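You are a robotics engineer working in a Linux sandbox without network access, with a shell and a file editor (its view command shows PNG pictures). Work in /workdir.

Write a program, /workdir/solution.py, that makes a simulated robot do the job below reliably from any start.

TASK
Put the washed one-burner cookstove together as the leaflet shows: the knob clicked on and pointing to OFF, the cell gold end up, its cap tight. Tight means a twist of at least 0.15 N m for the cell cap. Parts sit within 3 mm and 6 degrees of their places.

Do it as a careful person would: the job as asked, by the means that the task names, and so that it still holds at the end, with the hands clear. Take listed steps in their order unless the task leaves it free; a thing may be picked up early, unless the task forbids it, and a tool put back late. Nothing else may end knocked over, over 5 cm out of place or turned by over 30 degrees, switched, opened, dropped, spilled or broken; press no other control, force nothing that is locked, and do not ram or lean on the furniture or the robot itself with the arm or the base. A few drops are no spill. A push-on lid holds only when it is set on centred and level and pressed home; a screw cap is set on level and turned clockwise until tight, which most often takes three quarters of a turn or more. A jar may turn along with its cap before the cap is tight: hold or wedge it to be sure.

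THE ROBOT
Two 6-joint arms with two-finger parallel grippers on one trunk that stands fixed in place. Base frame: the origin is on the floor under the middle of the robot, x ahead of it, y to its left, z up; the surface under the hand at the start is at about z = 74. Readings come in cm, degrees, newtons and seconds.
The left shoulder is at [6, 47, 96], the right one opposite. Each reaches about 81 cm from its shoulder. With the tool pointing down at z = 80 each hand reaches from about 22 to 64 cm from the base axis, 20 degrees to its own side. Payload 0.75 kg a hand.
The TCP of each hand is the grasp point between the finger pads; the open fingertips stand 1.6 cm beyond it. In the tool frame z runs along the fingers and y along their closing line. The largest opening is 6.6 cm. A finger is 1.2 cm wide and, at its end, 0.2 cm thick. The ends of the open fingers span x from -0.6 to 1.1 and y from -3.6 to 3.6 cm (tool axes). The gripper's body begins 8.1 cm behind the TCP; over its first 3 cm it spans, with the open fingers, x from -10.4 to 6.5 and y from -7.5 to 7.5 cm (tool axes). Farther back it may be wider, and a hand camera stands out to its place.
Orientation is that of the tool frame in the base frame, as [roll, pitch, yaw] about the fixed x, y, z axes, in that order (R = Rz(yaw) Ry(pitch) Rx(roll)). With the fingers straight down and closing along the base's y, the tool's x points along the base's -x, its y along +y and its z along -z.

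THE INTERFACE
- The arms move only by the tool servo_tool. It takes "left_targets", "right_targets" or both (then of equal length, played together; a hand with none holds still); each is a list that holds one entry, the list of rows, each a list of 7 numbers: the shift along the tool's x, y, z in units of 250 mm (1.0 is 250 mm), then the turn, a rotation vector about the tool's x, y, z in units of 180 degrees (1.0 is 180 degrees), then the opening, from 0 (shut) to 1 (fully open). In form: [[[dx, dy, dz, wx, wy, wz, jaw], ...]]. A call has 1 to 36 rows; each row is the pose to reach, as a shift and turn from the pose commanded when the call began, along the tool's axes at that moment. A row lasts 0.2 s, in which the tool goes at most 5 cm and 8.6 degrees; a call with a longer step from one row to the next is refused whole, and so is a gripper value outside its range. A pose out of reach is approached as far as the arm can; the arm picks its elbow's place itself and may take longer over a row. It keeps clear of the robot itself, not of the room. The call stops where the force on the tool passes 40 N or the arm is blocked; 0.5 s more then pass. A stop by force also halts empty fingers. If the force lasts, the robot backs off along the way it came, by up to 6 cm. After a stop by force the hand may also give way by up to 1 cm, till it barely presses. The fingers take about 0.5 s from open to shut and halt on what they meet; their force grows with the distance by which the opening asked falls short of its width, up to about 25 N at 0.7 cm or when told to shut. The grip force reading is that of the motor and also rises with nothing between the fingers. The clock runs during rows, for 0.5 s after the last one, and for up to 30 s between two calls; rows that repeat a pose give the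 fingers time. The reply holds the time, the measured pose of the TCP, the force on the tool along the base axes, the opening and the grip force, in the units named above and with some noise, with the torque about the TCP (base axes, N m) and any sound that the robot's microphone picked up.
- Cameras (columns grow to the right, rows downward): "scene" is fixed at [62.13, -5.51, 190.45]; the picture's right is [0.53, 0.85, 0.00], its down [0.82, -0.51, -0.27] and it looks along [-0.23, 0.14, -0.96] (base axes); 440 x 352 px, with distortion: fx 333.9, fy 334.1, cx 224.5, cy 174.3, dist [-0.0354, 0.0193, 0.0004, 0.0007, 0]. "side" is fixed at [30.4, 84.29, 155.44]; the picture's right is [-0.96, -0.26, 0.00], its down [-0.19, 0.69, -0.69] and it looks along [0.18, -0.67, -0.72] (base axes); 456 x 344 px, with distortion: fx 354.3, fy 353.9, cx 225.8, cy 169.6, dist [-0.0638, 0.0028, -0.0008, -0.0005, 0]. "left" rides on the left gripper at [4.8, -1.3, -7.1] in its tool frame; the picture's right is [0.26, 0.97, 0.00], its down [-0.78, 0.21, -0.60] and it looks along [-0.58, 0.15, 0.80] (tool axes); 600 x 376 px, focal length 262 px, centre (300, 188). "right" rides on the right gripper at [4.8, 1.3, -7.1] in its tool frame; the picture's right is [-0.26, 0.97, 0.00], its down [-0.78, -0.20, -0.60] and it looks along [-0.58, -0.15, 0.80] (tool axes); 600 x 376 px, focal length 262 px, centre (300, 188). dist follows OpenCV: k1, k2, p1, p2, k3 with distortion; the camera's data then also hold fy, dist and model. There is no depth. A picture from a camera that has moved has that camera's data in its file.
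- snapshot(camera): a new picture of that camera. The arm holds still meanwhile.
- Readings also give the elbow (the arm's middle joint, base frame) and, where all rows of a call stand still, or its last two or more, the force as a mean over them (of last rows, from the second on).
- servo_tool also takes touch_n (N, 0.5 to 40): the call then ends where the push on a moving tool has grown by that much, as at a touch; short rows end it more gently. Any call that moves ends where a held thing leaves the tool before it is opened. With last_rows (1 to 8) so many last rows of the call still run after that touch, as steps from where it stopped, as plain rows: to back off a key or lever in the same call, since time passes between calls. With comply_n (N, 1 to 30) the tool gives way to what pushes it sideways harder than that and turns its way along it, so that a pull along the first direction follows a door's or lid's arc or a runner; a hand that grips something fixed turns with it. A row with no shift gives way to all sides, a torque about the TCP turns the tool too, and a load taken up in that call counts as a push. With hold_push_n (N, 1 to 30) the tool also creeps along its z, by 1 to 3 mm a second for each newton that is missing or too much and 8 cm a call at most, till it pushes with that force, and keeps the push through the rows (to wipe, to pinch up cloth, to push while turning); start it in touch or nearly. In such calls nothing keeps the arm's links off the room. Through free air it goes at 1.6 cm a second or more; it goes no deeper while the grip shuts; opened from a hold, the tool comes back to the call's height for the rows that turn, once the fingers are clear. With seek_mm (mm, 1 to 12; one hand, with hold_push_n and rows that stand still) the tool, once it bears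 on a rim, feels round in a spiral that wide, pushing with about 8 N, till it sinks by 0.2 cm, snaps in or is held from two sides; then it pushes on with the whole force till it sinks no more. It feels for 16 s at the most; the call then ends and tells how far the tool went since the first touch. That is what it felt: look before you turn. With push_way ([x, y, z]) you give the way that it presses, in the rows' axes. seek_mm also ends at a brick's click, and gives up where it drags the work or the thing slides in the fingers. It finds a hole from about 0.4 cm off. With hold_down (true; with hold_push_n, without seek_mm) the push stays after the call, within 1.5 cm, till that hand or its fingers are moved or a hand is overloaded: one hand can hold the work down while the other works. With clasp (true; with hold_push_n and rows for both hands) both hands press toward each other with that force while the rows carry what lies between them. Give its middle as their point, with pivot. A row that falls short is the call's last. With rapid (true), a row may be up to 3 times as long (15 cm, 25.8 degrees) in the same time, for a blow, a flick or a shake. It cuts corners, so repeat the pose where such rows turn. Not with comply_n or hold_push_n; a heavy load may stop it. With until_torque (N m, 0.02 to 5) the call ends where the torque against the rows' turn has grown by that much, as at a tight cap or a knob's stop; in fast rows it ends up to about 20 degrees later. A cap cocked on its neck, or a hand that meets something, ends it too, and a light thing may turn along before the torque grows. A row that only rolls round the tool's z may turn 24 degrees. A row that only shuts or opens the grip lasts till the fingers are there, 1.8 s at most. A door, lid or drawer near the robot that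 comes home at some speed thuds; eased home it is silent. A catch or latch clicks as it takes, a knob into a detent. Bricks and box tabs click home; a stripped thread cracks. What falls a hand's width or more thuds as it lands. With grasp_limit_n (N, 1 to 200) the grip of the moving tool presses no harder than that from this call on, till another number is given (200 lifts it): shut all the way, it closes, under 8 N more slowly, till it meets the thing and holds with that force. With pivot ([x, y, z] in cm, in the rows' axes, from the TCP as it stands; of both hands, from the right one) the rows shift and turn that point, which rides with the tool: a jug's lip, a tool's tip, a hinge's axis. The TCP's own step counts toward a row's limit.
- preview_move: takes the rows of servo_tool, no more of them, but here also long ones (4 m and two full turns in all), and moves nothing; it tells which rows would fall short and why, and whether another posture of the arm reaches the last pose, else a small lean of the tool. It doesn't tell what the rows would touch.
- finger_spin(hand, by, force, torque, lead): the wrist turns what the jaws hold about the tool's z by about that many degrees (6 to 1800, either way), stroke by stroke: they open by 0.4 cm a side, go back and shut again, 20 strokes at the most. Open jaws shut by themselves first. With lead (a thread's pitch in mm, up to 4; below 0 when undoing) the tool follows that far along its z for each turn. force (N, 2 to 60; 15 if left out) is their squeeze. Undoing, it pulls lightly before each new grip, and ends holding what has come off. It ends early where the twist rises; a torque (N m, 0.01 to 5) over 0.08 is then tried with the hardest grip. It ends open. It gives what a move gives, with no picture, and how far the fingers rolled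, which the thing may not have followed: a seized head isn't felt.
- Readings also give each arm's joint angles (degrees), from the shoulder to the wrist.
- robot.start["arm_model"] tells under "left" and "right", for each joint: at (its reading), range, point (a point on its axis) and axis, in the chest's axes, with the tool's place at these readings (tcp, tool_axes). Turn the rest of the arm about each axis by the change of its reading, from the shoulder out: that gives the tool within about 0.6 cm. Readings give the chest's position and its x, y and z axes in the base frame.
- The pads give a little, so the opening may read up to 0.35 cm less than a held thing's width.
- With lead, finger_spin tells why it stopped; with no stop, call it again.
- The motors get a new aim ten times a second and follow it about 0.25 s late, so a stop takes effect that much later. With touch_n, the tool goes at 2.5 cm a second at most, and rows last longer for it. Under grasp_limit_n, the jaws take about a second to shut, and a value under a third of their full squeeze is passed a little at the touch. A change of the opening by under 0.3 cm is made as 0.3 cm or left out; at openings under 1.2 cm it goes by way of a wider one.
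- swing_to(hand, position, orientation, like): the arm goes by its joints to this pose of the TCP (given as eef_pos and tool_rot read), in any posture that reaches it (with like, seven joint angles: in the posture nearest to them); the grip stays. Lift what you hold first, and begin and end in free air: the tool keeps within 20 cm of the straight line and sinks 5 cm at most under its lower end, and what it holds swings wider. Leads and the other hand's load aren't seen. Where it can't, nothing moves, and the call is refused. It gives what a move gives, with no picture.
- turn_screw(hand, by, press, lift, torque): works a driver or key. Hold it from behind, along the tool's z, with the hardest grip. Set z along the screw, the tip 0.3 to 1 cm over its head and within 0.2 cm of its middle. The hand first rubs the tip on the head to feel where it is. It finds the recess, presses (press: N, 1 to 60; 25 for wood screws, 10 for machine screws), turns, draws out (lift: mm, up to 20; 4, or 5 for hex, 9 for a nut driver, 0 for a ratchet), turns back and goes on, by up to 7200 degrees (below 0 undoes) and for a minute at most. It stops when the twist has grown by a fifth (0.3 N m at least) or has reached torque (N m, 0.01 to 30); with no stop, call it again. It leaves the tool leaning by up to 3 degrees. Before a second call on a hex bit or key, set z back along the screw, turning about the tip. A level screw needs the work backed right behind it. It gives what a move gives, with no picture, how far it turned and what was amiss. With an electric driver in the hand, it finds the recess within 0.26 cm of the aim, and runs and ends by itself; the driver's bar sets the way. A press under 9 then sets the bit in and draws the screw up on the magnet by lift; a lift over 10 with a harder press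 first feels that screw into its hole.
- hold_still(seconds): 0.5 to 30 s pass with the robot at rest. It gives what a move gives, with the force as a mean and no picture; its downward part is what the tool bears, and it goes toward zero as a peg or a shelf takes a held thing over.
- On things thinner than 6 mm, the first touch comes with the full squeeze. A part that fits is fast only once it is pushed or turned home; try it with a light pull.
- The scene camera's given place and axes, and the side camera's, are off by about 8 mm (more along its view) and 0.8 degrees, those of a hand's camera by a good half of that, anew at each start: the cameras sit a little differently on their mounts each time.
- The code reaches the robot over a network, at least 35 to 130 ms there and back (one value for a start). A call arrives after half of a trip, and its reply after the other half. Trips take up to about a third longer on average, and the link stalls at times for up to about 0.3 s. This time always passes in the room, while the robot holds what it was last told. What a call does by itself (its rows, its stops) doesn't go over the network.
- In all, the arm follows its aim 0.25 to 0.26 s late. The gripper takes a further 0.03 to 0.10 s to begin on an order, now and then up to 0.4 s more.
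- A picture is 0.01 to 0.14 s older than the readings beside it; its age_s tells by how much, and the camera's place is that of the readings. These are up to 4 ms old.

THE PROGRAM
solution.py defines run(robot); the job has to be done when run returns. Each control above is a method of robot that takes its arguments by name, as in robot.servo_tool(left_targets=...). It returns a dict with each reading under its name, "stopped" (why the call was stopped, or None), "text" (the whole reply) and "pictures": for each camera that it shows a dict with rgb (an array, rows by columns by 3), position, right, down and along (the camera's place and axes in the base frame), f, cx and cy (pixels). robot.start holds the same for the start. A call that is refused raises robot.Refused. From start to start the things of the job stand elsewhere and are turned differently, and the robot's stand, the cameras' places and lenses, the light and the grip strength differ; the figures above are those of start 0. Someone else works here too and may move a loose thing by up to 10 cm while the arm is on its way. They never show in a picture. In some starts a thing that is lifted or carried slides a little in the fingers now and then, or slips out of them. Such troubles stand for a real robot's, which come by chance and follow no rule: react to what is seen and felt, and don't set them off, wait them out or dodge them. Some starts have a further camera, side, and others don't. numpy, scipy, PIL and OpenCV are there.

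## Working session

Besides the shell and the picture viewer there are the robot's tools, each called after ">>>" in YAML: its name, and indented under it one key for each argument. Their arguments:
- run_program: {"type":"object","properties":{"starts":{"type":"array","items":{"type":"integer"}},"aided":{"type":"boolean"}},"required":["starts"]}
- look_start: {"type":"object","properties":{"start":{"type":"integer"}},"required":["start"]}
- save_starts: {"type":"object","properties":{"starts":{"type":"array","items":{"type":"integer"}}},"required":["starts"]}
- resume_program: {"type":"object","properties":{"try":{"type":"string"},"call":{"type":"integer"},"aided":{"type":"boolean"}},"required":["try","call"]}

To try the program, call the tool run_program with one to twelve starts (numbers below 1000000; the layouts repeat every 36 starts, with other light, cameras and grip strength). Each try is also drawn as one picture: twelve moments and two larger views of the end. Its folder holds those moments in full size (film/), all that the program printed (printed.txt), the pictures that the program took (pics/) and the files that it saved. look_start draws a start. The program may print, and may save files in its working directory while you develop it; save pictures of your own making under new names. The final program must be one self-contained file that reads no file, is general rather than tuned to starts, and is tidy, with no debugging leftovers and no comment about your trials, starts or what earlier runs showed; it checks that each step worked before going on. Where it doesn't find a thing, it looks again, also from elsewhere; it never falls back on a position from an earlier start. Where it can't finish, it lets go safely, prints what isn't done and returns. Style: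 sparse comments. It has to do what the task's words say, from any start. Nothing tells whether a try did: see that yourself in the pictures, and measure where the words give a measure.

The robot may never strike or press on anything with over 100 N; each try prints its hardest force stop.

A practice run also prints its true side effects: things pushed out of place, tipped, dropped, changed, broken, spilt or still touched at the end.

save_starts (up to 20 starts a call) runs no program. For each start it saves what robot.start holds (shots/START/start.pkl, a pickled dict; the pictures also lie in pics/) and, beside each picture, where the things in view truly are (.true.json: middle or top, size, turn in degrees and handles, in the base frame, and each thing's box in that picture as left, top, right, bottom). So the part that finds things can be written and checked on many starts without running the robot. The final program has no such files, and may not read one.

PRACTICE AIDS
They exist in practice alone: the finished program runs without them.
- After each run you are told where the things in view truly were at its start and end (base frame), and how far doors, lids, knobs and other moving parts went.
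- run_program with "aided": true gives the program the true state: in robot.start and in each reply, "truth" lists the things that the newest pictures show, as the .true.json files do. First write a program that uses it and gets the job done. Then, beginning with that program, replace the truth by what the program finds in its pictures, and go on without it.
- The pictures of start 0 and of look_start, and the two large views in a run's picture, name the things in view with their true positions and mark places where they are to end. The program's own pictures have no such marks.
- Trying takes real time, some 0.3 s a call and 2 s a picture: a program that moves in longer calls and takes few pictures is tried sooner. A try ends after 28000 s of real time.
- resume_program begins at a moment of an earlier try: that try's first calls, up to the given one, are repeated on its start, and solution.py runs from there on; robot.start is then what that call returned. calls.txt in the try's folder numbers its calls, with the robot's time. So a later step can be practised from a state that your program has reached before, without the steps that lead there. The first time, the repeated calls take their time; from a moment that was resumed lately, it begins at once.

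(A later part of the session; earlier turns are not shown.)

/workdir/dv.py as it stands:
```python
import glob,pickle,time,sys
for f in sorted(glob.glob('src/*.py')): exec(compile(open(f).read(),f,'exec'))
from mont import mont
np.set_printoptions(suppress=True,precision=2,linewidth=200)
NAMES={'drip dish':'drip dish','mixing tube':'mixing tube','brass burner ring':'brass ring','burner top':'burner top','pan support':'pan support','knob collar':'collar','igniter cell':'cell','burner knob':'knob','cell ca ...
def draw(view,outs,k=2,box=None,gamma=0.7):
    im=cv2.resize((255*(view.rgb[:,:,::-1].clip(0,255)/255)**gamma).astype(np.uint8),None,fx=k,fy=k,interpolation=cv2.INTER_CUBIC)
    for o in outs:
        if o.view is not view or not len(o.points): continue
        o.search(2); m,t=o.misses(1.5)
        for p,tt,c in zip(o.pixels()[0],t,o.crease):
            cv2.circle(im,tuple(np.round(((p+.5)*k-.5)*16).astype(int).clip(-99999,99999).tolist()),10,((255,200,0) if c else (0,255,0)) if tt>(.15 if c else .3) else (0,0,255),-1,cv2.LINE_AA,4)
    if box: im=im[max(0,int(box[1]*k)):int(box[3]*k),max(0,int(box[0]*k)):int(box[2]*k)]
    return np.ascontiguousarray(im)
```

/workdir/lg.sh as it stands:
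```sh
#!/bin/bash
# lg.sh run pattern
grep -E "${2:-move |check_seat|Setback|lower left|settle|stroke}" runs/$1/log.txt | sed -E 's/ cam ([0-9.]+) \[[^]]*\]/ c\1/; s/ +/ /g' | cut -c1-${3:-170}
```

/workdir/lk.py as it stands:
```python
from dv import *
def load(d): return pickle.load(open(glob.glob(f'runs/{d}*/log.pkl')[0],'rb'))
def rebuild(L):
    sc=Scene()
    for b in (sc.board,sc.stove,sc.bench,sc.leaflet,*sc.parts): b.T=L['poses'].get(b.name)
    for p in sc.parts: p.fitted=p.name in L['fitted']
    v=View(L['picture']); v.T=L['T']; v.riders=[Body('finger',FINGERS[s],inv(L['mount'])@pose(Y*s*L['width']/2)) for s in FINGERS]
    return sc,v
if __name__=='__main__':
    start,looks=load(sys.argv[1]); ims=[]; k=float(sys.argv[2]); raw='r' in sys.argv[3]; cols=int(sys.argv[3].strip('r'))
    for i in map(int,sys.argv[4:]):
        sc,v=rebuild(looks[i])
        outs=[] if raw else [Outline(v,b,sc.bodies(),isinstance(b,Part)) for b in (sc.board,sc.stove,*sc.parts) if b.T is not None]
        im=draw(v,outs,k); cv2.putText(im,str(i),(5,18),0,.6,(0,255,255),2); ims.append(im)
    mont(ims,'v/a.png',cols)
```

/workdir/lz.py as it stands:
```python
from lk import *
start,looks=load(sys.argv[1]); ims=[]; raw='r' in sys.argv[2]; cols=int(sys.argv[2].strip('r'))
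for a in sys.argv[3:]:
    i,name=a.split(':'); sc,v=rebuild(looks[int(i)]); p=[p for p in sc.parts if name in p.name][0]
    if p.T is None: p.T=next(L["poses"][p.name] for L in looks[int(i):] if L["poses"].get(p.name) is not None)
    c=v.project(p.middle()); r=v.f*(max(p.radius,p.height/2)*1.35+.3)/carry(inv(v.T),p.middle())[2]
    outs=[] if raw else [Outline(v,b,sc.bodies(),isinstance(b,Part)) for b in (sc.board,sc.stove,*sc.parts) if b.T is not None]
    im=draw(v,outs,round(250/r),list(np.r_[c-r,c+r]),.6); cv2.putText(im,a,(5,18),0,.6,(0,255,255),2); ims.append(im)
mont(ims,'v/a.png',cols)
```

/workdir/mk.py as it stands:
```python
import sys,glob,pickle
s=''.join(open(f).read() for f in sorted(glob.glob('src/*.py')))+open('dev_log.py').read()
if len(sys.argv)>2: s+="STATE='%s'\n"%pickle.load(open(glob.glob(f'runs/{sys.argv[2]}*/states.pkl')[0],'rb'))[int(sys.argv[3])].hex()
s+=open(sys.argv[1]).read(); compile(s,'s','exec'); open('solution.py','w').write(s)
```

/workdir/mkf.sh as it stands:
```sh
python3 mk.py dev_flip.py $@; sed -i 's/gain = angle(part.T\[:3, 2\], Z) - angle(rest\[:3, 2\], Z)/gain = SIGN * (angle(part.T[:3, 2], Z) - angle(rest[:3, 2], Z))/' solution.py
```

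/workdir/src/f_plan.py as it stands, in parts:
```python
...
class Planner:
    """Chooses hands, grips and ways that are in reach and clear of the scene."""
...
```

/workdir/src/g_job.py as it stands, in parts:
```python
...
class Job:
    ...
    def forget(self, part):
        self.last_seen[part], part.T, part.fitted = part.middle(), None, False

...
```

```bash
cd /workdir
for s in 24 29 4; do echo == $s; ./lg.sh 036_start$s "DATA|flip | move |Setback" 200 | sed -E 's/np.float64//g; s/\(\(/(/g; s/\), ([0-9]+)\)/ \1)/g' | grep -vE "move (drip|pan|cell)"; done
```

```text
== 24
 80 134.9 flip mixing tube left 55.000697982650216 109.99999999999999 [41.36 44.55 78.69]
 106 183.7 DATA mixing tube 24 25 68 [(0.25 13), (0.32 55), (0.56 68), (0.36 90), (0.36 90), (0.26 158), (0.22)
 106 183.7 flip mixing tube left 47.56787432940691 160.0 [42.23 46.05 80.43]
 138 239.1 DATA mixing tube 30 31 180 [(0.3 5), (0.27 14), (0.3 47), (0.3 67), (0.38 170), (0.62 180), (0.62), 
 138 239.1 move mixing tube left tilt 45 cost inf rest True
 166 293.9 DATA mixing tube 36 37 68 [(0.22 13), (0.25 25), (0.63 69), (0.65 68), (0.35 131), (0.33 167), (0.32
 166 293.9 move mixing tube left tilt 38 cost 3.2 rest False
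 191 340.4 flip brass ring left 46.148424505241074 120.00000000000001 [42.3 46.18 77.27]
 217 386.8 DATA brass ring 47 48 122 [(0.15 0), (0.22 26), (0.44 58), (0.37 90), (0.45 123), (0.19 159), (0.14)
 217 386.8 flip brass ring left 25.57242195145792 180.0 [33.73 46.83 75.95]
 220 394.0 !! Setback grasp it is not where it was seen
 229 407.0 DATA brass ring 50 51 122 [(0.14 0), (0.19 26), (0.48 64), (0.38 90), (0.48 117), (0.18 158), (0.14)
 229 407.0 flip brass ring left 17.86173512326765 180.0 [33.73 46.83 75.95]
 232 414.4 !! Setback grasp it is not where it was seen
 241 428.1 DATA brass ring 53 54 122 [(0.14 0), (0.19 26), (0.47 63), (0.37 90), (0.48 116), (0.18 153), (0.14)
 241 428.1 flip brass ring left 22.21897239062347 180.0 [33.73 46.83 75.95]
 244 436.1 !! Setback grasp it is not where it was seen
 244 436.1 move brass ring left tilt 48 cost 27.4 rest False
 247 453.8 !! Setback grasp it is not where it was seen
 256 470.0 DATA brass ring 57 58 122 [(0.15 0), (0.23 32), (0.42 71), (0.35 90), (0.5 164), (0.18 153), (0.15),
 256 470.0 move brass ring left tilt 45 cost 9.2 rest False
 259 477.9 !! Setback grasp it is not where it was seen
 268 489.5 DATA brass ring 60 61 180 [(0.63 0), (0.7 3), (0.74 5), (0.43 32), (0.77 180), (0.8 180), (0.8), 180
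 268 489.5 move brass ring left tilt 45 cost inf rest True
 269 506.3 !! Setback travel stopped in row 10 (left hand): the force on the tool passed its limit at 40 N (the readings are from after the stop); the commanded pose is now the measured one
 273 511.3 move brass ring left tilt 45 cost inf rest True
 276 526.4 !! Setback grasp it is not where it was seen
 285 541.4 DATA brass ring 63 64 180 [(0.64 5), (0.66 5), (0.72 6), (0.48 31), (0.8 179), (0.8 180), (0.8), 180
 285 541.4 move brass ring left tilt 45 cost inf rest True
 313 603.3 DATA brass ring 69 70 0 [(0.78 0), (0.78 0), (0.78 1), (0.45 22), (0.6 168), (0.61 176), (0.6 180)
 313 603.3 move brass ring left tilt 30 cost 3.1 rest False
 339 645.8 flip burner top left 55.00080576610377 99.99999999999999 [32.79 46.83 76.24]
 343 658.6 !! Setback grasp it needs another grip
 345 662.7 flip burner top left 44.615434650298226 110.0 [33.14 26.38 77.63]
 371 710.0 DATA burner top 81 82 180 [(0.68 1), (0.75 23), (0.73 18), (0.74 52), (0.86 174), (0.89 180), (0.89)
 371 710.0 move burner top left tilt 45 cost inf rest True
 399 774.2 DATA burner top 87 88 90 [(0.3 0), (0.59 51), (0.86 90), (0.86 90), (0.65 90), (0.62 129), (0.29), 1
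 399 774.2 move burner top left tilt 50 cost 9.6 rest False
 453 864.1 flip collar right 54.99590652114125 99.99999999999999 [ 34.03 -29.4 77.65]
 481 915.3 DATA collar 104 105 180 [(0.79 0), (0.79 0), (0.82 7), (0.82 6), (0.88 178), (0.87 180), (0.86), 180
 481 915.3 move collar right tilt 35 cost inf rest True
 484 944.6 !! Setback grasp it is not where it was seen
 493 956.9 DATA collar 107 108 180 [(0.8 6), (0.8 6), (0.8 8), (0.8 7), (0.87 177), (0.86 180), (0.85 180)]
 493 956.9 move collar right tilt 35 cost inf rest True
 519 1028.2 DATA collar 113 114 90 [(0.34 42), (0.57 51), (0.85 90), (0.85 90), (0.82 90), (0.58 129), (0.57), 
 519 1028.2 move collar right tilt 51 cost 8.9 rest False
 541 1075.5 flip knob left 13.186924435854456 80.0 [32.33 46.83 75.86]
 549 1098.5 !! Setback grasp the fingers did not close on it
 559 1118.0 DATA knob 121 122 33 [(0.79 31), (0.79 32), (0.79 32), (0.46 64), (0.46 111), (0.46 160), (0.43), 1
 559 1118.0 flip knob left 12.912461332721216 90.0 [32.68 26.12 77.08]
 566 1142.6 !! Setback grasp the fingers did not close on it
 576 1160.7 DATA knob 124 125 33 [(0.77 31), (0.78 32), (0.77 32), (0.45 65), (0.46 109), (0.45 160), (0.43), 1
 576 1160.7 flip knob left 12.838046055115601 80.0 [32.33 46.83 75.86]
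 583 1186.7 !! Setback grasp the fingers did not close on it
 583 1186.7 move knob left tilt 12 cost 7.5 rest False
 655 1307.7 flip cap right 54.999750687813496 99.99999999999999 [ 33.24 -29.17 77.47]
 685 1358.1 DATA cap 143 144 90 [(0.48 15), (0.54 58), (0.72 90), (0.78 90), (0.78 90), (0.49 163), (0.48), 166
 685 1358.1 flip cap right 48.50677784116929 180.0 [ 34.42 -29.17 77.59]
 710 1402.1 DATA cap 149 150 180 [(0.76 13), (0.75 13), (0.72 18), (0.54 90), (0.54 129), (0.82 178), (0.7), 16
 710 1402.1 move cap right tilt 53 cost inf rest True
 741 1481.1 DATA cap 155 156 90 [(0.44 0), (0.53 58), (0.71 90), (0.72 90), (0.68 90), (0.5 128), (0.47 171)]
 741 1481.1 move cap right tilt 45 cost 11.1 rest False
== 29
 79 123.4 flip mixing tube left 54.998892927843706 109.99999999999999 [50.68 46.73 78.69]
 107 174.7 DATA mixing tube 24 25 68 [(0.28 5), (0.36 39), (0.61 70), (0.62 70), (0.37 106), (0.28 151), (0.26)
 107 174.7 flip mixing tube left 45.692496919271335 160.0 [50.68 48.46 80.43]
 136 226.5 DATA mixing tube 30 31 180 [(0.29 21), (0.29 43), (0.3 46), (0.25 90), (0.31 165), (0.6 180), (0.6),
 136 226.5 move mixing tube left tilt 45 cost inf rest True
 165 280.2 DATA mixing tube 36 37 68 [(0.25 0), (0.33 45), (0.68 69), (0.37 90), (0.37 126), (0.31 159), (0.29)
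 165 280.2 move mixing tube left tilt 39 cost 2.6 rest False
 189 323.8 flip brass ring left 45.00229325019894 99.99999999999999 [50.68 48.49 77.1 ]
 216 371.5 DATA brass ring 47 48 0 [(0.77 0), (0.79 0), (0.74 0), (0.43 32), (0.65 167), (0.63 170), (0.61), 18
 216 371.5 flip brass ring left 55.00193875474507 99.99999999999999 [40.72 49.57 77.1 ]
 241 418.3 DATA brass ring 53 54 180 [(0.67 0), (0.69 6), (0.67 5), (0.52 29), (0.83 179), (0.83 180), (0.83), 
 241 418.3 move brass ring left tilt 45 cost inf rest True
 272 473.7 DATA brass ring 59 60 0 [(0.78 0), (0.78 0), (0.75 0), (0.47 29), (0.64 168), (0.64 168), (0.64), 16
 272 473.7 move brass ring left tilt 30 cost 3.1 rest False
 294 514.7 flip burner top left 54.99949067743963 110.0 [40.65 29.13 77.63]
 322 565.2 DATA burner top 70 71 180 [(0.7 2), (0.75 26), (0.74 32), (0.76 47), (0.91 175), (0.92 180), (0.93),
 322 565.2 move burner top left tilt 45 cost inf rest True
 352 620.8 DATA burner top 76 77 90 [(0.44 45), (0.59 72), (0.63 78), (0.8 90), (0.59 119), (0.59 119), (0.56),
 352 620.8 move burner top left tilt 42 cost 9.3 rest False
 403 703.2 flip collar right 54.9939913264114 99.99999999999999 [ 40.3 -26.2 77.65]
 430 751.8 DATA collar 93 94 180 [(0.84 7), (0.84 7), (0.84 7), (0.83 7), (0.89 178), (0.9 180), (0.89 180)]
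 430 751.8 move collar right tilt 35 cost inf rest True
 460 813.2 DATA collar 99 100 90 [(0.59 50), (0.85 90), (0.88 90), (0.88 90), (0.85 90), (0.58 130), (0.57), 13
 460 813.2 move collar right tilt 50 cost 6.6 rest False
 483 854.3 flip knob right 44.99706817453831 99.99999999999999 [ 39.49 -25.72 77.23]
 512 907.1 DATA knob 110 111 125 [(0.44 9), (0.45 13), (0.47 26), (0.89 125), (0.88 126), (0.86 125), (0.61), 1
 512 907.1 flip knob right 9.960628941188927 180.0 [ 40.7 -26.42 78.04]
 542 959.0 DATA knob 116 117 180 [(0.32 0), (0.33 0), (0.48 47), (0.47 57), (0.75 180), (0.81 180), (0.84), 180
 542 959.0 move knob right tilt 45 cost inf rest True
 574 1027.7 DATA knob 123 124 125 [(0.44 13), (0.46 24), (0.53 62), (0.57 90), (0.71 125), (0.59 150), (0.46), 
 574 1027.7 move knob right tilt 40 cost inf rest True
 602 1090.4 DATA knob 129 130 0 [(0.9 0), (0.9 0), (0.64 40), (0.56 104), (0.62 132), (0.65 180), (0.63 180)]
 602 1090.4 move knob right tilt 30 cost 6.6 rest False
 676 1228.2 flip cap right 45.00134547163648 99.99999999999999 [ 39.68 -25.83 77.47]
 705 1278.3 DATA cap 147 148 90 [(0.45 23), (0.48 10), (0.72 90), (0.79 90), (0.79 90), (0.49 164), (0.48), 162
 705 1278.3 flip cap right 45.92143769518067 180.0 [ 40.7 -26.42 77.59]
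 735 1327.8 DATA cap 153 154 180 [(0.78 13), (0.75 16), (0.74 20), (0.56 90), (0.66 162), (0.74 171), (0.74), 1
 735 1327.8 move cap right tilt 49 cost inf rest True
 738 1344.9 !! Setback grasp it needs another grip
 740 1348.7 move cap right tilt 55 cost inf rest True
 769 1413.3 DATA cap 160 161 180 [(0.78 14), (0.75 14), (0.73 21), (0.56 90), (0.67 162), (0.69 162), (0.7), 16
 769 1413.3 move cap right tilt 49 cost inf rest True
 772 1432.0 !! Setback grasp it needs another grip
 774 1435.7 move cap right tilt 45 cost inf rest True
 802 1495.4 DATA cap 167 168 90 [(0.48 11), (0.47 24), (0.68 90), (0.68 90), (0.65 90), (0.5 153), (0.49 163)
 802 1495.4 move cap right tilt 50 cost 7.5 rest False
== 4
 52 95.7 !! Setback grasp it is not where it was seen
 61 107.4 DATA drip dish 15 16 0 [(0.77 0), (0.77 0), (0.25 45), (0.2 90), (0.24 135), (0.35 180), (0.35 180)
 90 150.8 flip mixing tube left 55.00041898238981 99.99999999999999 [35.78 43.37 77.84]
 117 199.1 DATA mixing tube 27 28 68 [(0.26 5), (0.25 30), (0.59 68), (0.46 66), (0.37 110), (0.24 148), (0.16)
 117 199.1 flip mixing tube left 47.85755345321891 169.99999999999997 [38.42 22.37 81.41]
 144 251.1 DATA mixing tube 33 34 180 [(0.39 7), (0.33 40), (0.34 24), (0.3 71), (0.42 163), (0.71 178), (0.73)
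 144 251.1 move mixing tube left tilt 45 cost inf rest True
 170 308.5 DATA mixing tube 39 40 68 [(0.2 8), (0.3 44), (0.58 68), (0.34 90), (0.35 110), (0.23 148), (0.21), 
 170 308.5 move mixing tube left tilt 24 cost 6.0 rest False
 200 358.6 flip brass ring left 54.99808401344012 99.99999999999999 [37.43 42.42 77.1 ]
 227 404.7 DATA brass ring 50 51 180 [(0.64 0), (0.68 4), (0.74 6), (0.5 27), (0.84 179), (0.85 180), (0.86), 1
 227 404.7 move brass ring left tilt 45 cost inf rest True
 253 456.3 DATA brass ring 56 57 0 [(0.76 0), (0.76 1), (0.73 1), (0.48 26), (0.61 166), (0.62 167), (0.6), 180
 253 456.3 move brass ring left tilt 45 cost 7.2 rest False
 281 503.6 flip burner top left 55.00079338967714 99.99999999999999 [37.45 42.41 76.24]
 309 550.5 DATA burner top 67 68 0 [(0.89 0), (0.89 0), (0.81 23), (0.72 31), (0.75 158), (0.75 159), (0.64), 1
 309 550.5 flip burner top left 44.99918685641244 99.99999999999999 [37.79 41.13 76.24]
 336 595.9 DATA burner top 73 74 0 [(0.82 0), (0.82 0), (0.77 5), (0.71 26), (0.7 153), (0.7 159), (0.57 180)
 336 595.9 flip burner top left 54.99956336345027 99.99999999999999 [37.45 42.41 76.24]
 362 641.8 DATA burner top 79 80 90 [(0.61 48), (0.61 49), (0.66 90), (0.83 90), (0.84 90), (0.82 91), (0.49), 
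 362 641.8 move burner top left tilt 45 cost 5.5 rest False
 454 781.7 DATA collar 98 99 0 [(0.78 0), (0.79 0), (0.79 3), (0.69 18), (0.71 162), (0.8 180), (0.79 180)]
 463 797.6 DATA collar 100 101 0 [(0.79 0), (0.79 0), (0.76 0), (0.69 15), (0.75 180), (0.79 180), (0.78 180)
 463 797.6 move collar right tilt 6 cost 0.1 rest False
 490 841.0 flip knob right 55.00041052249212 99.99999999999999 [ 46.22 -32.89 77.23]
 517 890.2 DATA knob 111 112 125 [(0.35 12), (0.35 13), (0.37 44), (0.66 125), (0.65 126), (0.66 126), (0.45), 
 517 890.2 flip knob right 9.714190289425174 180.0 [ 46.91 -34.1 78.04]
 544 939.7 DATA knob 117 118 180 [(0.33 25), (0.32 22), (0.42 46), (0.43 59), (0.6 180), (0.63 167), (0.63), 17
 544 939.7 move knob right tilt 55 cost inf rest True
 555 978.6 !! Setback glide stopped in row 6 (right hand): the force on the tool passed its limit at 40 N (the readings are from after the stop); the commanded pose is now the measured one
 559 984.0 move knob right tilt 45 cost inf rest True
 562 996.4 !! Setback grasp it is not where it was seen
 571 1008.3 DATA knob 121 122 180 [(0.34 19), (0.34 25), (0.41 48), (0.44 63), (0.59 142), (0.63 180), (0.66), 
 571 1008.3 move knob right tilt 45 cost inf rest True
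 599 1069.5 DATA knob 127 128 125 [(0.36 11), (0.36 12), (0.36 46), (0.68 126), (0.68 126), (0.68 126), (0.47),
 599 1069.5 move knob right tilt 51 cost inf rest True
 630 1136.2 DATA knob 133 134 0 [(0.72 0), (0.72 0), (0.47 43), (0.39 106), (0.41 134), (0.47 169), (0.47), 180
 630 1136.2 move knob right tilt 10 cost 1.4 rest False
 695 1253.9 flip cap right 44.99953421175574 99.99999999999999 [ 37.91 -35.24 77.47]
 724 1301.0 DATA cap 151 152 90 [(0.38 14), (0.39 17), (0.51 81), (0.62 90), (0.49 105), (0.4 127), (0.38), 164
 724 1301.0 flip cap right 46.88237203698089 180.0 [ 37.91 -34.06 77.59]
 749 1343.7 DATA cap 157 158 180 [(0.66 11), (0.65 19), (0.44 57), (0.46 90), (0.46 130), (0.72 179), (0.71), 1
 749 1343.7 move cap right tilt 54 cost inf rest True
 775 1401.9 DATA cap 163 164 90 [(0.4 0), (0.44 54), (0.62 90), (0.63 90), (0.6 90), (0.43 137), (0.41 169)]
 775 1401.9 move cap right tilt 44 cost 11.1 rest False
```

```bash
cd /workdir && awk '$1>=264 && $1<=277' runs/036_start24/log.txt | grep -v "place_load\|DATA"| sed -E 's/ +/ /g' | cut -c1-260; echo; awk '$1>=544 && $1<=562' runs/036_start4/log.txt | grep -v "DATA"| sed -E 's/ +/ /g' | cut -c1-260
```

```text
 264 484.9 set_jaw 6.6 lag [ 3.09 -0.49 5.89] F [ 9. 1. -2.] w 6.61
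 264 484.9 travel left to [41.31 49.49 90.66] tilt 10 miss [ 0.72 0.31 -1.19 -0.49 -4.4 -0.07] lag [ 3.09 -0.49 5.89] F [ 9. 1. -2.] w 6.61
 265 484.9 look #60 left q [ -2. 14. 104. 10. 65. 30.] cam 0.72 [-0.05 0.05 0.06 -0.05 0.13 0.08]
 267 489.5 set_jaw 6.6 lag [ 3.47 -0.56 4.65] F [-7. 1. -0.] w 6.61
 267 489.5 travel left to [42.9 44.72 90.66] tilt 10 miss [-3.11 0.41 -4.64 -0.14 2.55 -0.83] lag [ 3.47 -0.56 4.65] F [-7. 1. -0.] w 6.61
 268 489.5 look #61 left q [ -3. 18. 107. -3. 65. -34.] cam 0.70 [ 0.01 -0.11 0.02 -0.21 -0.01 0.08]
 268 489.5 brass ring seat [-2.27 49.38 -9.24] tilt [171. 56.3] | true [47.8, 47.3, 75.0] T180 y-144.0 err [ 0.1 0.07 -0.03]
 268 489.5 move brass ring left tilt 45 cost inf rest True
 268 489.5 > grasp brass ring
 269 506.3 ** servo_tool ['stopped in row 10 (left hand): the force on the tool passed its limit at 40 N (the reading'] [([45.6, 49.24, 76.06], [9.3, 4.6, 2.8], 6.61, 0.0)]
 269 506.3 !! Setback travel stopped in row 10 (left hand): the force on the tool passed its limit at 40 N (the readings are from after the stop); the commanded pose is now the measured one
 269 506.3 > recover brass ring False
 270 507.5 set_jaw 6.6 lag [0. 0. 0.] F [10. 5. 3.] w 6.61
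 271 509.6 glide miss [ 0.29 -0.12 1.14 0.99 -1.32 -0.34] lag [0.76 0.56 1.15] F [ 0. -0. -5.] w 6.61
 273 511.3 move brass ring left tilt 45 cost inf rest True
 273 511.3 > grasp brass ring
 275 526.4 set_jaw 6.6 lag [0.79 0.36 1.73] F [ 8. 3. -6.] w 6.61
 275 526.4 travel left to [45.01 51.83 78.21] tilt 45 miss [-0.23 0.12 -0.19 0.32 0.11 -0.36] lag [0.79 0.36 1.73] F [ 8. 3. -6.] w 6.61
 276 526.4 look #62 left q [ 23. 39. 102. -45. 63. -42.] cam 0.69 [ 0.17 0.12 0.22 -0.27 -0.17 0.25]
 276 526.4 settle 0.09 brass ring seat [-2.48 49.12 -9.23] tilt [-102.7 -147.9] | true [50.1, 49.2, 75.0] T180 y-132.0 err [-2.41 -2.08 -0.02]
 276 526.4 !! Setback grasp it is not where it was seen
 276 526.4 > recover brass ring True
 277 528.0 set_jaw 6.6 lag [0.79 0.36 1.73] F [ 7. 2. -6.] w 6.61

 544 939.7 look #118 right q [ 17. 21. 88. -5. 80. -33.] cam 0.75 [ 0.1 0.01 -0.05 0.01 -0.05 -0.01]
 544 939.7 knob seat [34.36 9.13 -5.26] tilt [ -12.2 -179.6] yaw -85.4 | true [50.3, -34.9, 76.6] T180 y31.0 err [-0.01 -0.12 0.02]
 544 939.7 persist <lambda> knob True
 544 939.7 move knob right tilt 55 cost inf rest True
 544 939.7 > grasp knob
 546 959.9 set_jaw 6.0 lag [0.41 0.03 0.52] F [-10. 2. 4.] w 5.99
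 546 959.9 travel right to [ 47.49 -37.81 79.66] tilt 55 miss [ 0. -0.18 -0.13 -0.33 -0.34 0.21] lag [0.41 0.03 0.52] F [-10. 2. 4.] w 5.99
 547 959.9 look #119 right q [ -10. 46. 89. 56. 75. -135.] cam 0.66 [ 0.1 -0.13 0.03 -0.2 -0.08 -0.27]
 547 959.9 settle 0.41 knob seat [34.4 9.13 -5.28] tilt [ 42.1 -175. ] yaw 121.3 | true [50.3, -34.9, 76.6] T180 y31.0 err [-0. -0.16 0. ]
 549 970.4 ** servo_tool ['right hand out of reach, approached as far as the arm can: row 6 (row 6: joint 4, 6 at its'] [([50.78, -35.99, 79.46], [5.6, 0.8, -7.7], 5.4, 0.1)]
 550 971.3 ** servo_tool ['right hand out of reach, approached as far as the arm can: row 2 (row 2: joint 4, 6 at its'] [([50.75, -36.12, 79.37], [4.1, 0.7, -8.2], 5.4, 0.1)]
 550 971.3 glide miss [ 0.76 -2.83 0.27 2.02 -0.08 74.86] lag [-1.33 2.86 -0.22] F [ 4. 1. -8.] w 5.40
 550 971.3 > trim [ 1.24 -1.54 0.26]
 551 972.3 ** servo_tool ['right hand out of reach, approached as far as the arm can: row 2 (row 2: joint 4, 6 at its'] [([51.4, -36.96, 79.27], [-6.1, -0.5, -0.1], 5.4, 0.1)]
 551 972.3 glide miss [ 1.89 -2.39 0.17 -0.42 1.04 -0.97] lag [-8.33 -0.53 -5.32] F [-6. -0. -0.] w 5.40
 552 973.2 ** servo_tool ['right hand out of reach, approached as far as the arm can: row 2 (row 2: joint 4, 6 at its'] [([52.32, -37.55, 79.02], [-6.8, -1.2, 3.2], 5.4, 0.1)]
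 552 973.2 glide miss [ 2.81 -2.98 -0.08 -0.97 2.25 -2.38] lag [-19.87 -4.95 -8.6 ] F [-7. -1. 3.] w 5.40
 553 976.0 glide miss [ 4.91 -11.56 -1.63 -8.29 17.64 -6.83] lag [-31.3 1.25 -4.01] F [-13. 6. 20.] w 5.51
 554 976.8 ** servo_tool ["right hand out of reach, approached as far as the arm can: row 1 (row 1: the arm can't tak"] [([54.3, -45.66, 77.27], [-10.1, 5.9, 17.0], 5.51, 2.0)]
 554 976.8 glide miss [ 4.88 -11.56 -1.66 -7.91 18.07 -7.25] lag [-27.77 19.2 -1.06] F [-10. 6. 17.] w 5.51
 555 978.6 ** servo_tool ['stopped in row 6 (right hand): the force on the tool passed its limit at 40 N (the reading'] [([49.48, -42.92, 77.71], [-3.3, 0.4, 1.9], 5.4, 0.0)]
 555 978.6 !! Setback glide stopped in row 6 (right hand): the force on the tool passed its limit at 40 N (the readings are from after the stop); the commanded pose is now the measured one
 555 978.6 > recover knob False
 557 981.0 set_jaw 5.4 lag [-0.11 0.07 -0.04] F [-1. -1. 2.] w 5.37
 558 983.1 glide miss [ 0.7 0.33 0.49 -0.52 -1.01 0.5 ] lag [-0.2 0.11 0.85] F [ 8. -0. -5.] w 5.37
 559 984.0 move knob right tilt 45 cost inf rest True
 559 984.0 > grasp knob
 561 996.4 set_jaw 6.0 lag [0.34 0.14 0.4 ] F [-8. 0. 3.] w 5.97
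 561 996.4 travel right to [ 49.05 -37.22 79.89] tilt 45 miss [-0.36 -0.01 -0.17 -0.2 1.2 0.83] lag [0.34 0.14 0.4 ] F [-8. 0. 3.] w 5.97
 562 996.4 look #120 right q [-3. 55. 64. 36. 93. 47.] cam 0.78 [-0.13 -0.01 -0.07 -0.12 0.34 0.17]
 562 996.4 settle 0.10 knob seat [34.38 9.14 -5.26] tilt [ 80.2 -161.1] yaw 121.5 | true [53.8, -44.6, 76.6] T180 y28.0 err [-3.5 9.55 0.02]
 562 996.4 !! Setback grasp it is not where it was seen
 562 996.4 > recover knob True
```

```bash
cd /workdir && export OMP_NUM_THREADS=1 && python3 lz.py 036_start24 4 47:ring 48:ring 49:ring 60:ring 104:collar 105:collar 149:cap 150:cap
```

```text
(no output)
```

View /workdir/v/a.png

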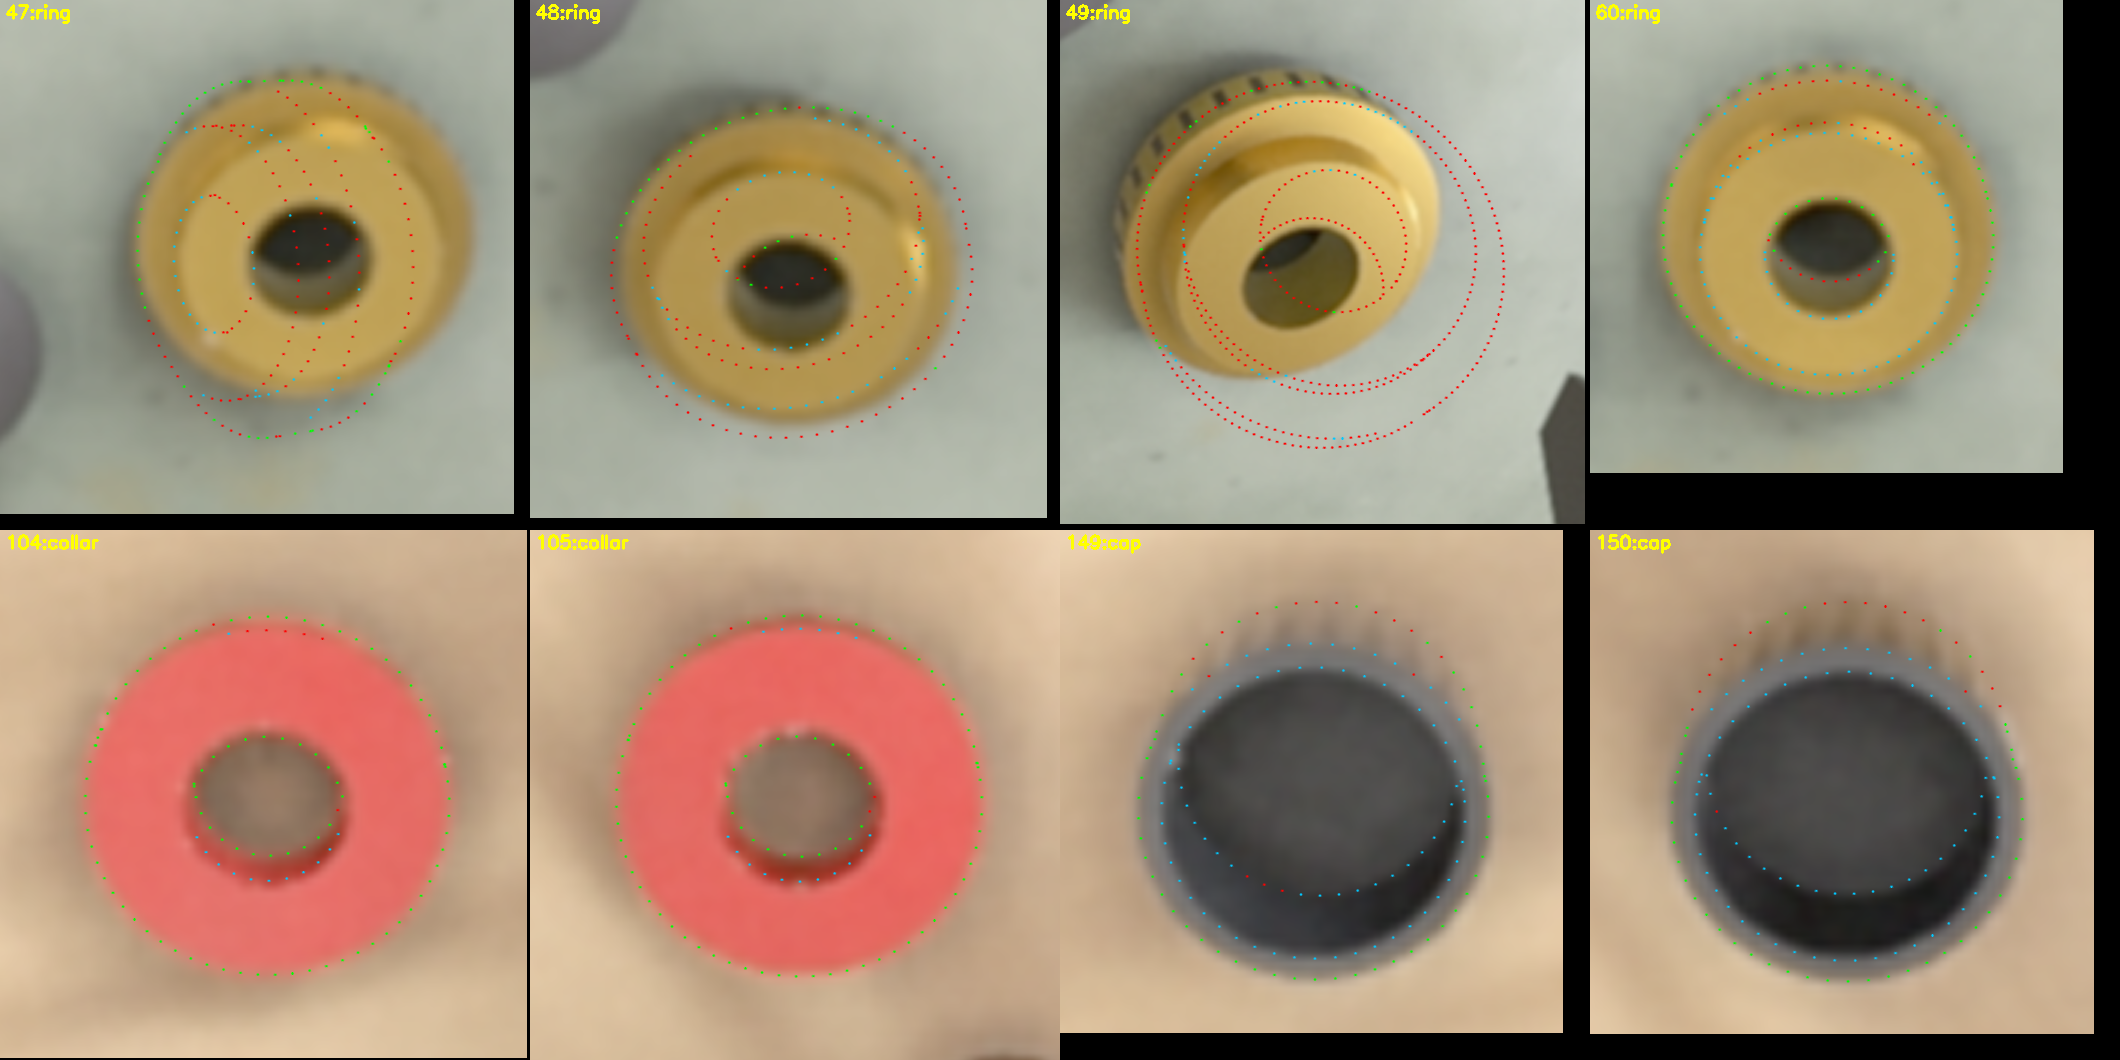

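```bash
cd /workdir && grep -H '\*\* ' runs/0{2[5-9],3}*_start*/log.txt | grep -v "held thing left\|heard" | sed -E 's/ +/ /g' | cut -c1-230 | head -40; grep -h "heard" runs/0{2[5-9],3}*_start*/log.txt | grep -oE "heard[^']*" | sort | uniq -c
```

```text
runs/025_start6/log.txt: 200 330.7 ** servo_tool {'stopped': 'stopped in row 26 (left hand): the force on the tool passed its limit at 40 N (the readings are from after the stop); the commanded pose is now the measured one', 'stop
runs/025_start6/log.txt: 201 331.5 ** swing_to {'stops so far': '1, the hardest at 40 N'} ['stops so far: 1, the hardest at 40 N']
runs/025_start6/log.txt: 202 332.3 ** swing_to {'stops so far': '1, the hardest at 40 N'} ['stops so far: 1, the hardest at 40 N']
runs/025_start6/log.txt: 203 333.8 ** servo_tool {'stopped': 'stopped in row 5 (left hand): the force on the tool passed its limit at 40 N (the readings are from after the stop); the commanded pose is now the measured one', 'stops
runs/025_start6/log.txt: 204 335.2 ** servo_tool {'stops so far': '2, the hardest at 40 N'} ['stops so far: 2, the hardest at 40 N']
runs/025_start6/log.txt: 205 337.4 ** servo_tool {'stops so far': '2, the hardest at 40 N'} ['stops so far: 2, the hardest at 40 N']
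runs/025_start6/log.txt: 206 338.2 ** swing_to {'stops so far': '2, the hardest at 40 N'} ['stops so far: 2, the hardest at 40 N']
runs/025_start6/log.txt: 207 339.0 ** swing_to {'stops so far': '2, the hardest at 40 N'} ['stops so far: 2, the hardest at 40 N']
runs/025_start6/log.txt: 208 342.9 ** servo_tool {'stops so far': '2, the hardest at 40 N'} ['stops so far: 2, the hardest at 40 N']
runs/025_start6/log.txt: 209 346.3 ** servo_tool {'stops so far': '2, the hardest at 40 N'} ['stops so far: 2, the hardest at 40 N']
runs/025_start6/log.txt: 210 347.5 ** servo_tool {'stops so far': '2, the hardest at 40 N'} ['stops so far: 2, the hardest at 40 N']
runs/025_start6/log.txt: 212 350.4 ** servo_tool {'stops so far': '2, the hardest at 40 N'} ['stops so far: 2, the hardest at 40 N']
runs/025_start6/log.txt: 213 351.6 ** servo_tool {'stops so far': '2, the hardest at 40 N'} ['stops so far: 2, the hardest at 40 N']
runs/025_start6/log.txt: 215 382.9 ** servo_tool {'stops so far': '2, the hardest at 40 N'} ['stops so far: 2, the hardest at 40 N']
runs/025_start6/log.txt: 216 385.0 ** servo_tool {'stops so far': '2, the hardest at 40 N'} ['stops so far: 2, the hardest at 40 N']
runs/025_start6/log.txt: 217 388.4 ** servo_tool {'stops so far': '2, the hardest at 40 N'} ['stops so far: 2, the hardest at 40 N']
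runs/025_start6/log.txt: 218 391.2 ** servo_tool {'stops so far': '2, the hardest at 40 N'} ['stops so far: 2, the hardest at 40 N']
runs/025_start6/log.txt: 219 392.4 ** servo_tool {'stops so far': '2, the hardest at 40 N'} ['stops so far: 2, the hardest at 40 N']
runs/025_start6/log.txt: 221 395.8 ** servo_tool {'stops so far': '2, the hardest at 40 N'} ['stops so far: 2, the hardest at 40 N']
runs/025_start6/log.txt: 222 396.9 ** servo_tool {'stops so far': '2, the hardest at 40 N'} ['stops so far: 2, the hardest at 40 N']
runs/025_start6/log.txt: 224 429.4 ** servo_tool {'stops so far': '2, the hardest at 40 N'} ['stops so far: 2, the hardest at 40 N']
runs/025_start6/log.txt: 226 431.5 ** servo_tool {'stops so far': '2, the hardest at 40 N'} ['stops so far: 2, the hardest at 40 N']
runs/025_start6/log.txt: 227 432.7 ** servo_tool {'stops so far': '2, the hardest at 40 N'} ['stops so far: 2, the hardest at 40 N']
runs/025_start6/log.txt: 229 436.2 ** servo_tool {'stops so far': '2, the hardest at 40 N'} ['stops so far: 2, the hardest at 40 N']
runs/025_start6/log.txt: 230 437.4 ** servo_tool {'stops so far': '2, the hardest at 40 N'} ['stops so far: 2, the hardest at 40 N']
runs/025_start6/log.txt: 232 470.4 ** servo_tool {'stops so far': '2, the hardest at 40 N'} ['stops so far: 2, the hardest at 40 N']
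runs/025_start6/log.txt: 233 471.6 ** servo_tool {'stops so far': '2, the hardest at 40 N'} ['stops so far: 2, the hardest at 40 N']
runs/025_start6/log.txt: 235 475.1 ** servo_tool {'stops so far': '2, the hardest at 40 N'} ['stops so far: 2, the hardest at 40 N']
runs/025_start6/log.txt: 236 476.2 ** servo_tool {'stops so far': '2, the hardest at 40 N'} ['stops so far: 2, the hardest at 40 N']
runs/025_start6/log.txt: 238 509.5 ** servo_tool {'stops so far': '2, the hardest at 40 N'} ['stops so far: 2, the hardest at 40 N']
runs/025_start6/log.txt: 239 510.7 ** servo_tool {'stops so far': '2, the hardest at 40 N'} ['stops so far: 2, the hardest at 40 N']
runs/025_start6/log.txt: 241 514.1 ** servo_tool {'stops so far': '2, the hardest at 40 N'} ['stops so far: 2, the hardest at 40 N']
runs/025_start6/log.txt: 242 515.3 ** servo_tool {'stops so far': '2, the hardest at 40 N'} ['stops so far: 2, the hardest at 40 N']
runs/025_start6/log.txt: 244 549.9 ** servo_tool {'stops so far': '2, the hardest at 40 N'} ['stops so far: 2, the hardest at 40 N']
runs/025_start6/log.txt: 245 551.1 ** servo_tool {'stops so far': '2, the hardest at 40 N'} ['stops so far: 2, the hardest at 40 N']
runs/025_start6/log.txt: 247 554.1 ** servo_tool {'stops so far': '2, the hardest at 40 N'} ['stops so far: 2, the hardest at 40 N']
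runs/025_start6/log.txt: 248 555.3 ** servo_tool {'stops so far': '2, the hardest at 40 N'} ['stops so far: 2, the hardest at 40 N']
runs/025_start6/log.txt: 250 557.6 ** servo_tool {'stops so far': '2, the hardest at 40 N'} ['stops so far: 2, the hardest at 40 N']
runs/025_start6/log.txt: 251 558.8 ** servo_tool {'stops so far': '2, the hardest at 40 N'} ['stops so far: 2, the hardest at 40 N']
runs/025_start6/log.txt: 253 561.5 ** servo_tool {'stops so far': '2, the hardest at 40 N'} ['stops so far: 2, the hardest at 40 N']
      6 heard
     59 heard: snap
      4 heard: thud
      1 heard: thud, thud
      1 heard: thud, thud, thud, thud
```

```bash
cd /workdir && awk '$1>=256 && $1<=264' runs/036_start24/log.txt | grep -v "place_load\|DATA"| sed -E 's/ +/ /g' | cut -c1-230; sed -n '259,263p' runs/036_start24/calls.txt | cut -c1-300;  python3 -c "
import pickle,numpy as np
np.set_printoptions(suppress=True,precision=0,linewidth=200)
for s in pickle.load(open('runs/036_start24/sends.pkl','rb')):
    if 257<=s['call']<=263: print(s['call'],s['by'][-3],'q',s['q'],'order',s['orders'][-1],len(s['orders']))
"
```

```text
 256 470.0 look #58 left q [ -5. 13. 107. -2. 69. -35.] cam 0.77 [ 0.01 -0.11 0.02 -0.22 -0.02 -0.04]
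 256 470.0 brass ring seat [-4.93 48.83 -8.3 ] tilt [-7.6 89.7]
 256 470.0 move brass ring left tilt 45 cost 9.2 rest False
 256 470.0 > grasp brass ring
 258 477.9 set_jaw 6.6 lag [2.03 0.08 4.49] F [-14. 0. 4.] w 6.61
 258 477.9 travel left to [47.87 48.09 80. ] tilt 45 miss [-1.74 -0.01 -4.1 0.18 2.76 -0.34] lag [2.03 0.08 4.49] F [-14. 0. 4.] w 6.61
 259 477.9 look #59 left q [ -1. 67. 48. 3. 112. -5.] cam 0.12 [0. 0. 0. 0. 0. 0.]
 259 477.9 settle 0.08 brass ring seat [-4.9 48.79 -8.3 ] tilt [-8.1 89.6] | true [47.8, 47.3, 75.0] T180 y-144.0 err [-1.55 -0.43 1.88]
 259 477.9 !! Setback grasp it is not where it was seen
 259 477.9 > recover brass ring True
 260 479.6 set_jaw 6.6 lag [2.03 0.07 4.49] F [-14. 0. 4.] w 6.61
 261 480.7 ** servo_tool ['left hand out of reach, approached as far as the arm can: row 3 (row 3: joint 2 at its end'] [([48.3, 47.2, 75.13], [-0.8, -0.2, 19.4], 6.61, 0.1)]
 261 480.7 glide miss [-2.73 -0.08 -2.88 -0.66 0.25 -0.11] lag [ 3.04 -0.03 3.31] F [-1. -0. 19.] w 6.61
 261 480.7 > search brass ring
 264 484.9 set_jaw 6.6 lag [ 3.09 -0.49 5.89] F [ 9. 1. -2.] w 6.61
 264 484.9 travel left to [41.31 49.49 90.66] tilt 10 miss [ 0.72 0.31 -1.19 -0.49 -4.4 -0.07] lag [ 3.09 -0.49 5.89] F [ 9. 1. -2.] w 6.61
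259 478.0 s snapshot
260 479.6 s servo_tool
261 480.7 s servo_tool
262 480.8 s snapshot
263 483.7 s servo_tool
257 sweep q [ -1.  67.  48.   3. 112.  -5.] order [ -1.  65.  43.   2. 116.  -6.] 10
258 g q [ -1.  67.  48.   3. 112.  -5.] order [ -1.  65.  43.   2. 116.  -6.] 4
260 g q [ -1.  67.  48.   3. 112.  -5.] order [ -1.  65.  43.   2. 116.  -6.] 4
261 glide q [ -1.  68.  48.   2. 112.  -5.] order [ -1.  74.  28.   3. 124.  -6.] 9
263 sweep q [ -2.  14. 104.  10.  65.  30.] order [-3. 13. 95. 10. 72. 30.] 12
```

```bash
cd /workdir && grep -H '\*\* ' runs/0{29,3}*_start*/log.txt | grep -v "held thing left\|heard\|stops so far'" | sed -E 's/ +/ /g; s/runs.//; s/.log.txt//' | cut -c1-150 | awk '{c[$1]++; if(c[$1]<4) print}'; export OMP_NUM_THREADS=1;  python3 -c "
import pickle,numpy as np
np.set_printoptions(suppress=True,precision=1,linewidth=200)
for s in pickle.load(open('runs/036_start24/sends.pkl','rb')):
    if s['call']==257: print(s['orders'],s['q'],s['F'],s['M'])
"; python3 lk.py 036_start24 1 2r 58 59
```

```text
035_start191: 415 718.5 ** servo_tool ['stopped in row 5 (right hand): the force on the tool passed its limit at 40 N (the reading'] [([46.45, -4.3, 8
035_start213: 171 283.0 ** servo_tool ['right hand out of reach, approached as far as the arm can: row 6 (row 6: joint 2 at its en'] [([55.06, 7.83, 8
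036_start24: 249 456.6 ** servo_tool ['left hand out of reach, approached as far as the arm can: row 3 (row 3: joint 2, 5 at its '] [([51.15, 47.65, 8
036_start24: 261 480.7 ** servo_tool ['left hand out of reach, approached as far as the arm can: row 3 (row 3: joint 2 at its end'] [([48.3, 47.2, 75.
036_start24: 269 506.3 ** servo_tool ['stopped in row 10 (left hand): the force on the tool passed its limit at 40 N (the reading'] [([45.6, 49.24, 76
036_start4: 549 970.4 ** servo_tool ['right hand out of reach, approached as far as the arm can: row 6 (row 6: joint 4, 6 at its'] [([50.78, -35.99, 7
036_start4: 550 971.3 ** servo_tool ['right hand out of reach, approached as far as the arm can: row 2 (row 2: joint 4, 6 at its'] [([50.75, -36.12, 7
036_start4: 551 972.3 ** servo_tool ['right hand out of reach, approached as far as the arm can: row 2 (row 2: joint 4, 6 at its'] [([51.4, -36.96, 79
[[ -5.5   9.3 102.1  -2.2  73.4 -37. ]
 [ -4.7  12.9 100.3  -2.2  74.3 -34.4]
 [ -4.3  19.   95.6  -1.8  77.5 -31.2]
 [ -3.7  27.3  88.   -1.1  82.9 -27. ]
 [ -3.1  34.7  79.   -0.4  89.6 -22.8]
 [ -2.5  42.1  70.    0.3  96.2 -18.6]
 [ -1.9  49.6  61.    1.  103.  -14.3]
 [ -1.3  57.1  51.9   1.7 109.7 -10. ]
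 [ -0.9  62.1  45.8   2.1 114.2  -7.1]
 [ -0.7  64.6  42.7   2.4 116.5  -5.7]] [ -1.   67.2  48.2   2.6 111.7  -5.3] [-13.7   0.    3.8] [-0.  -0.2  0. ]
```

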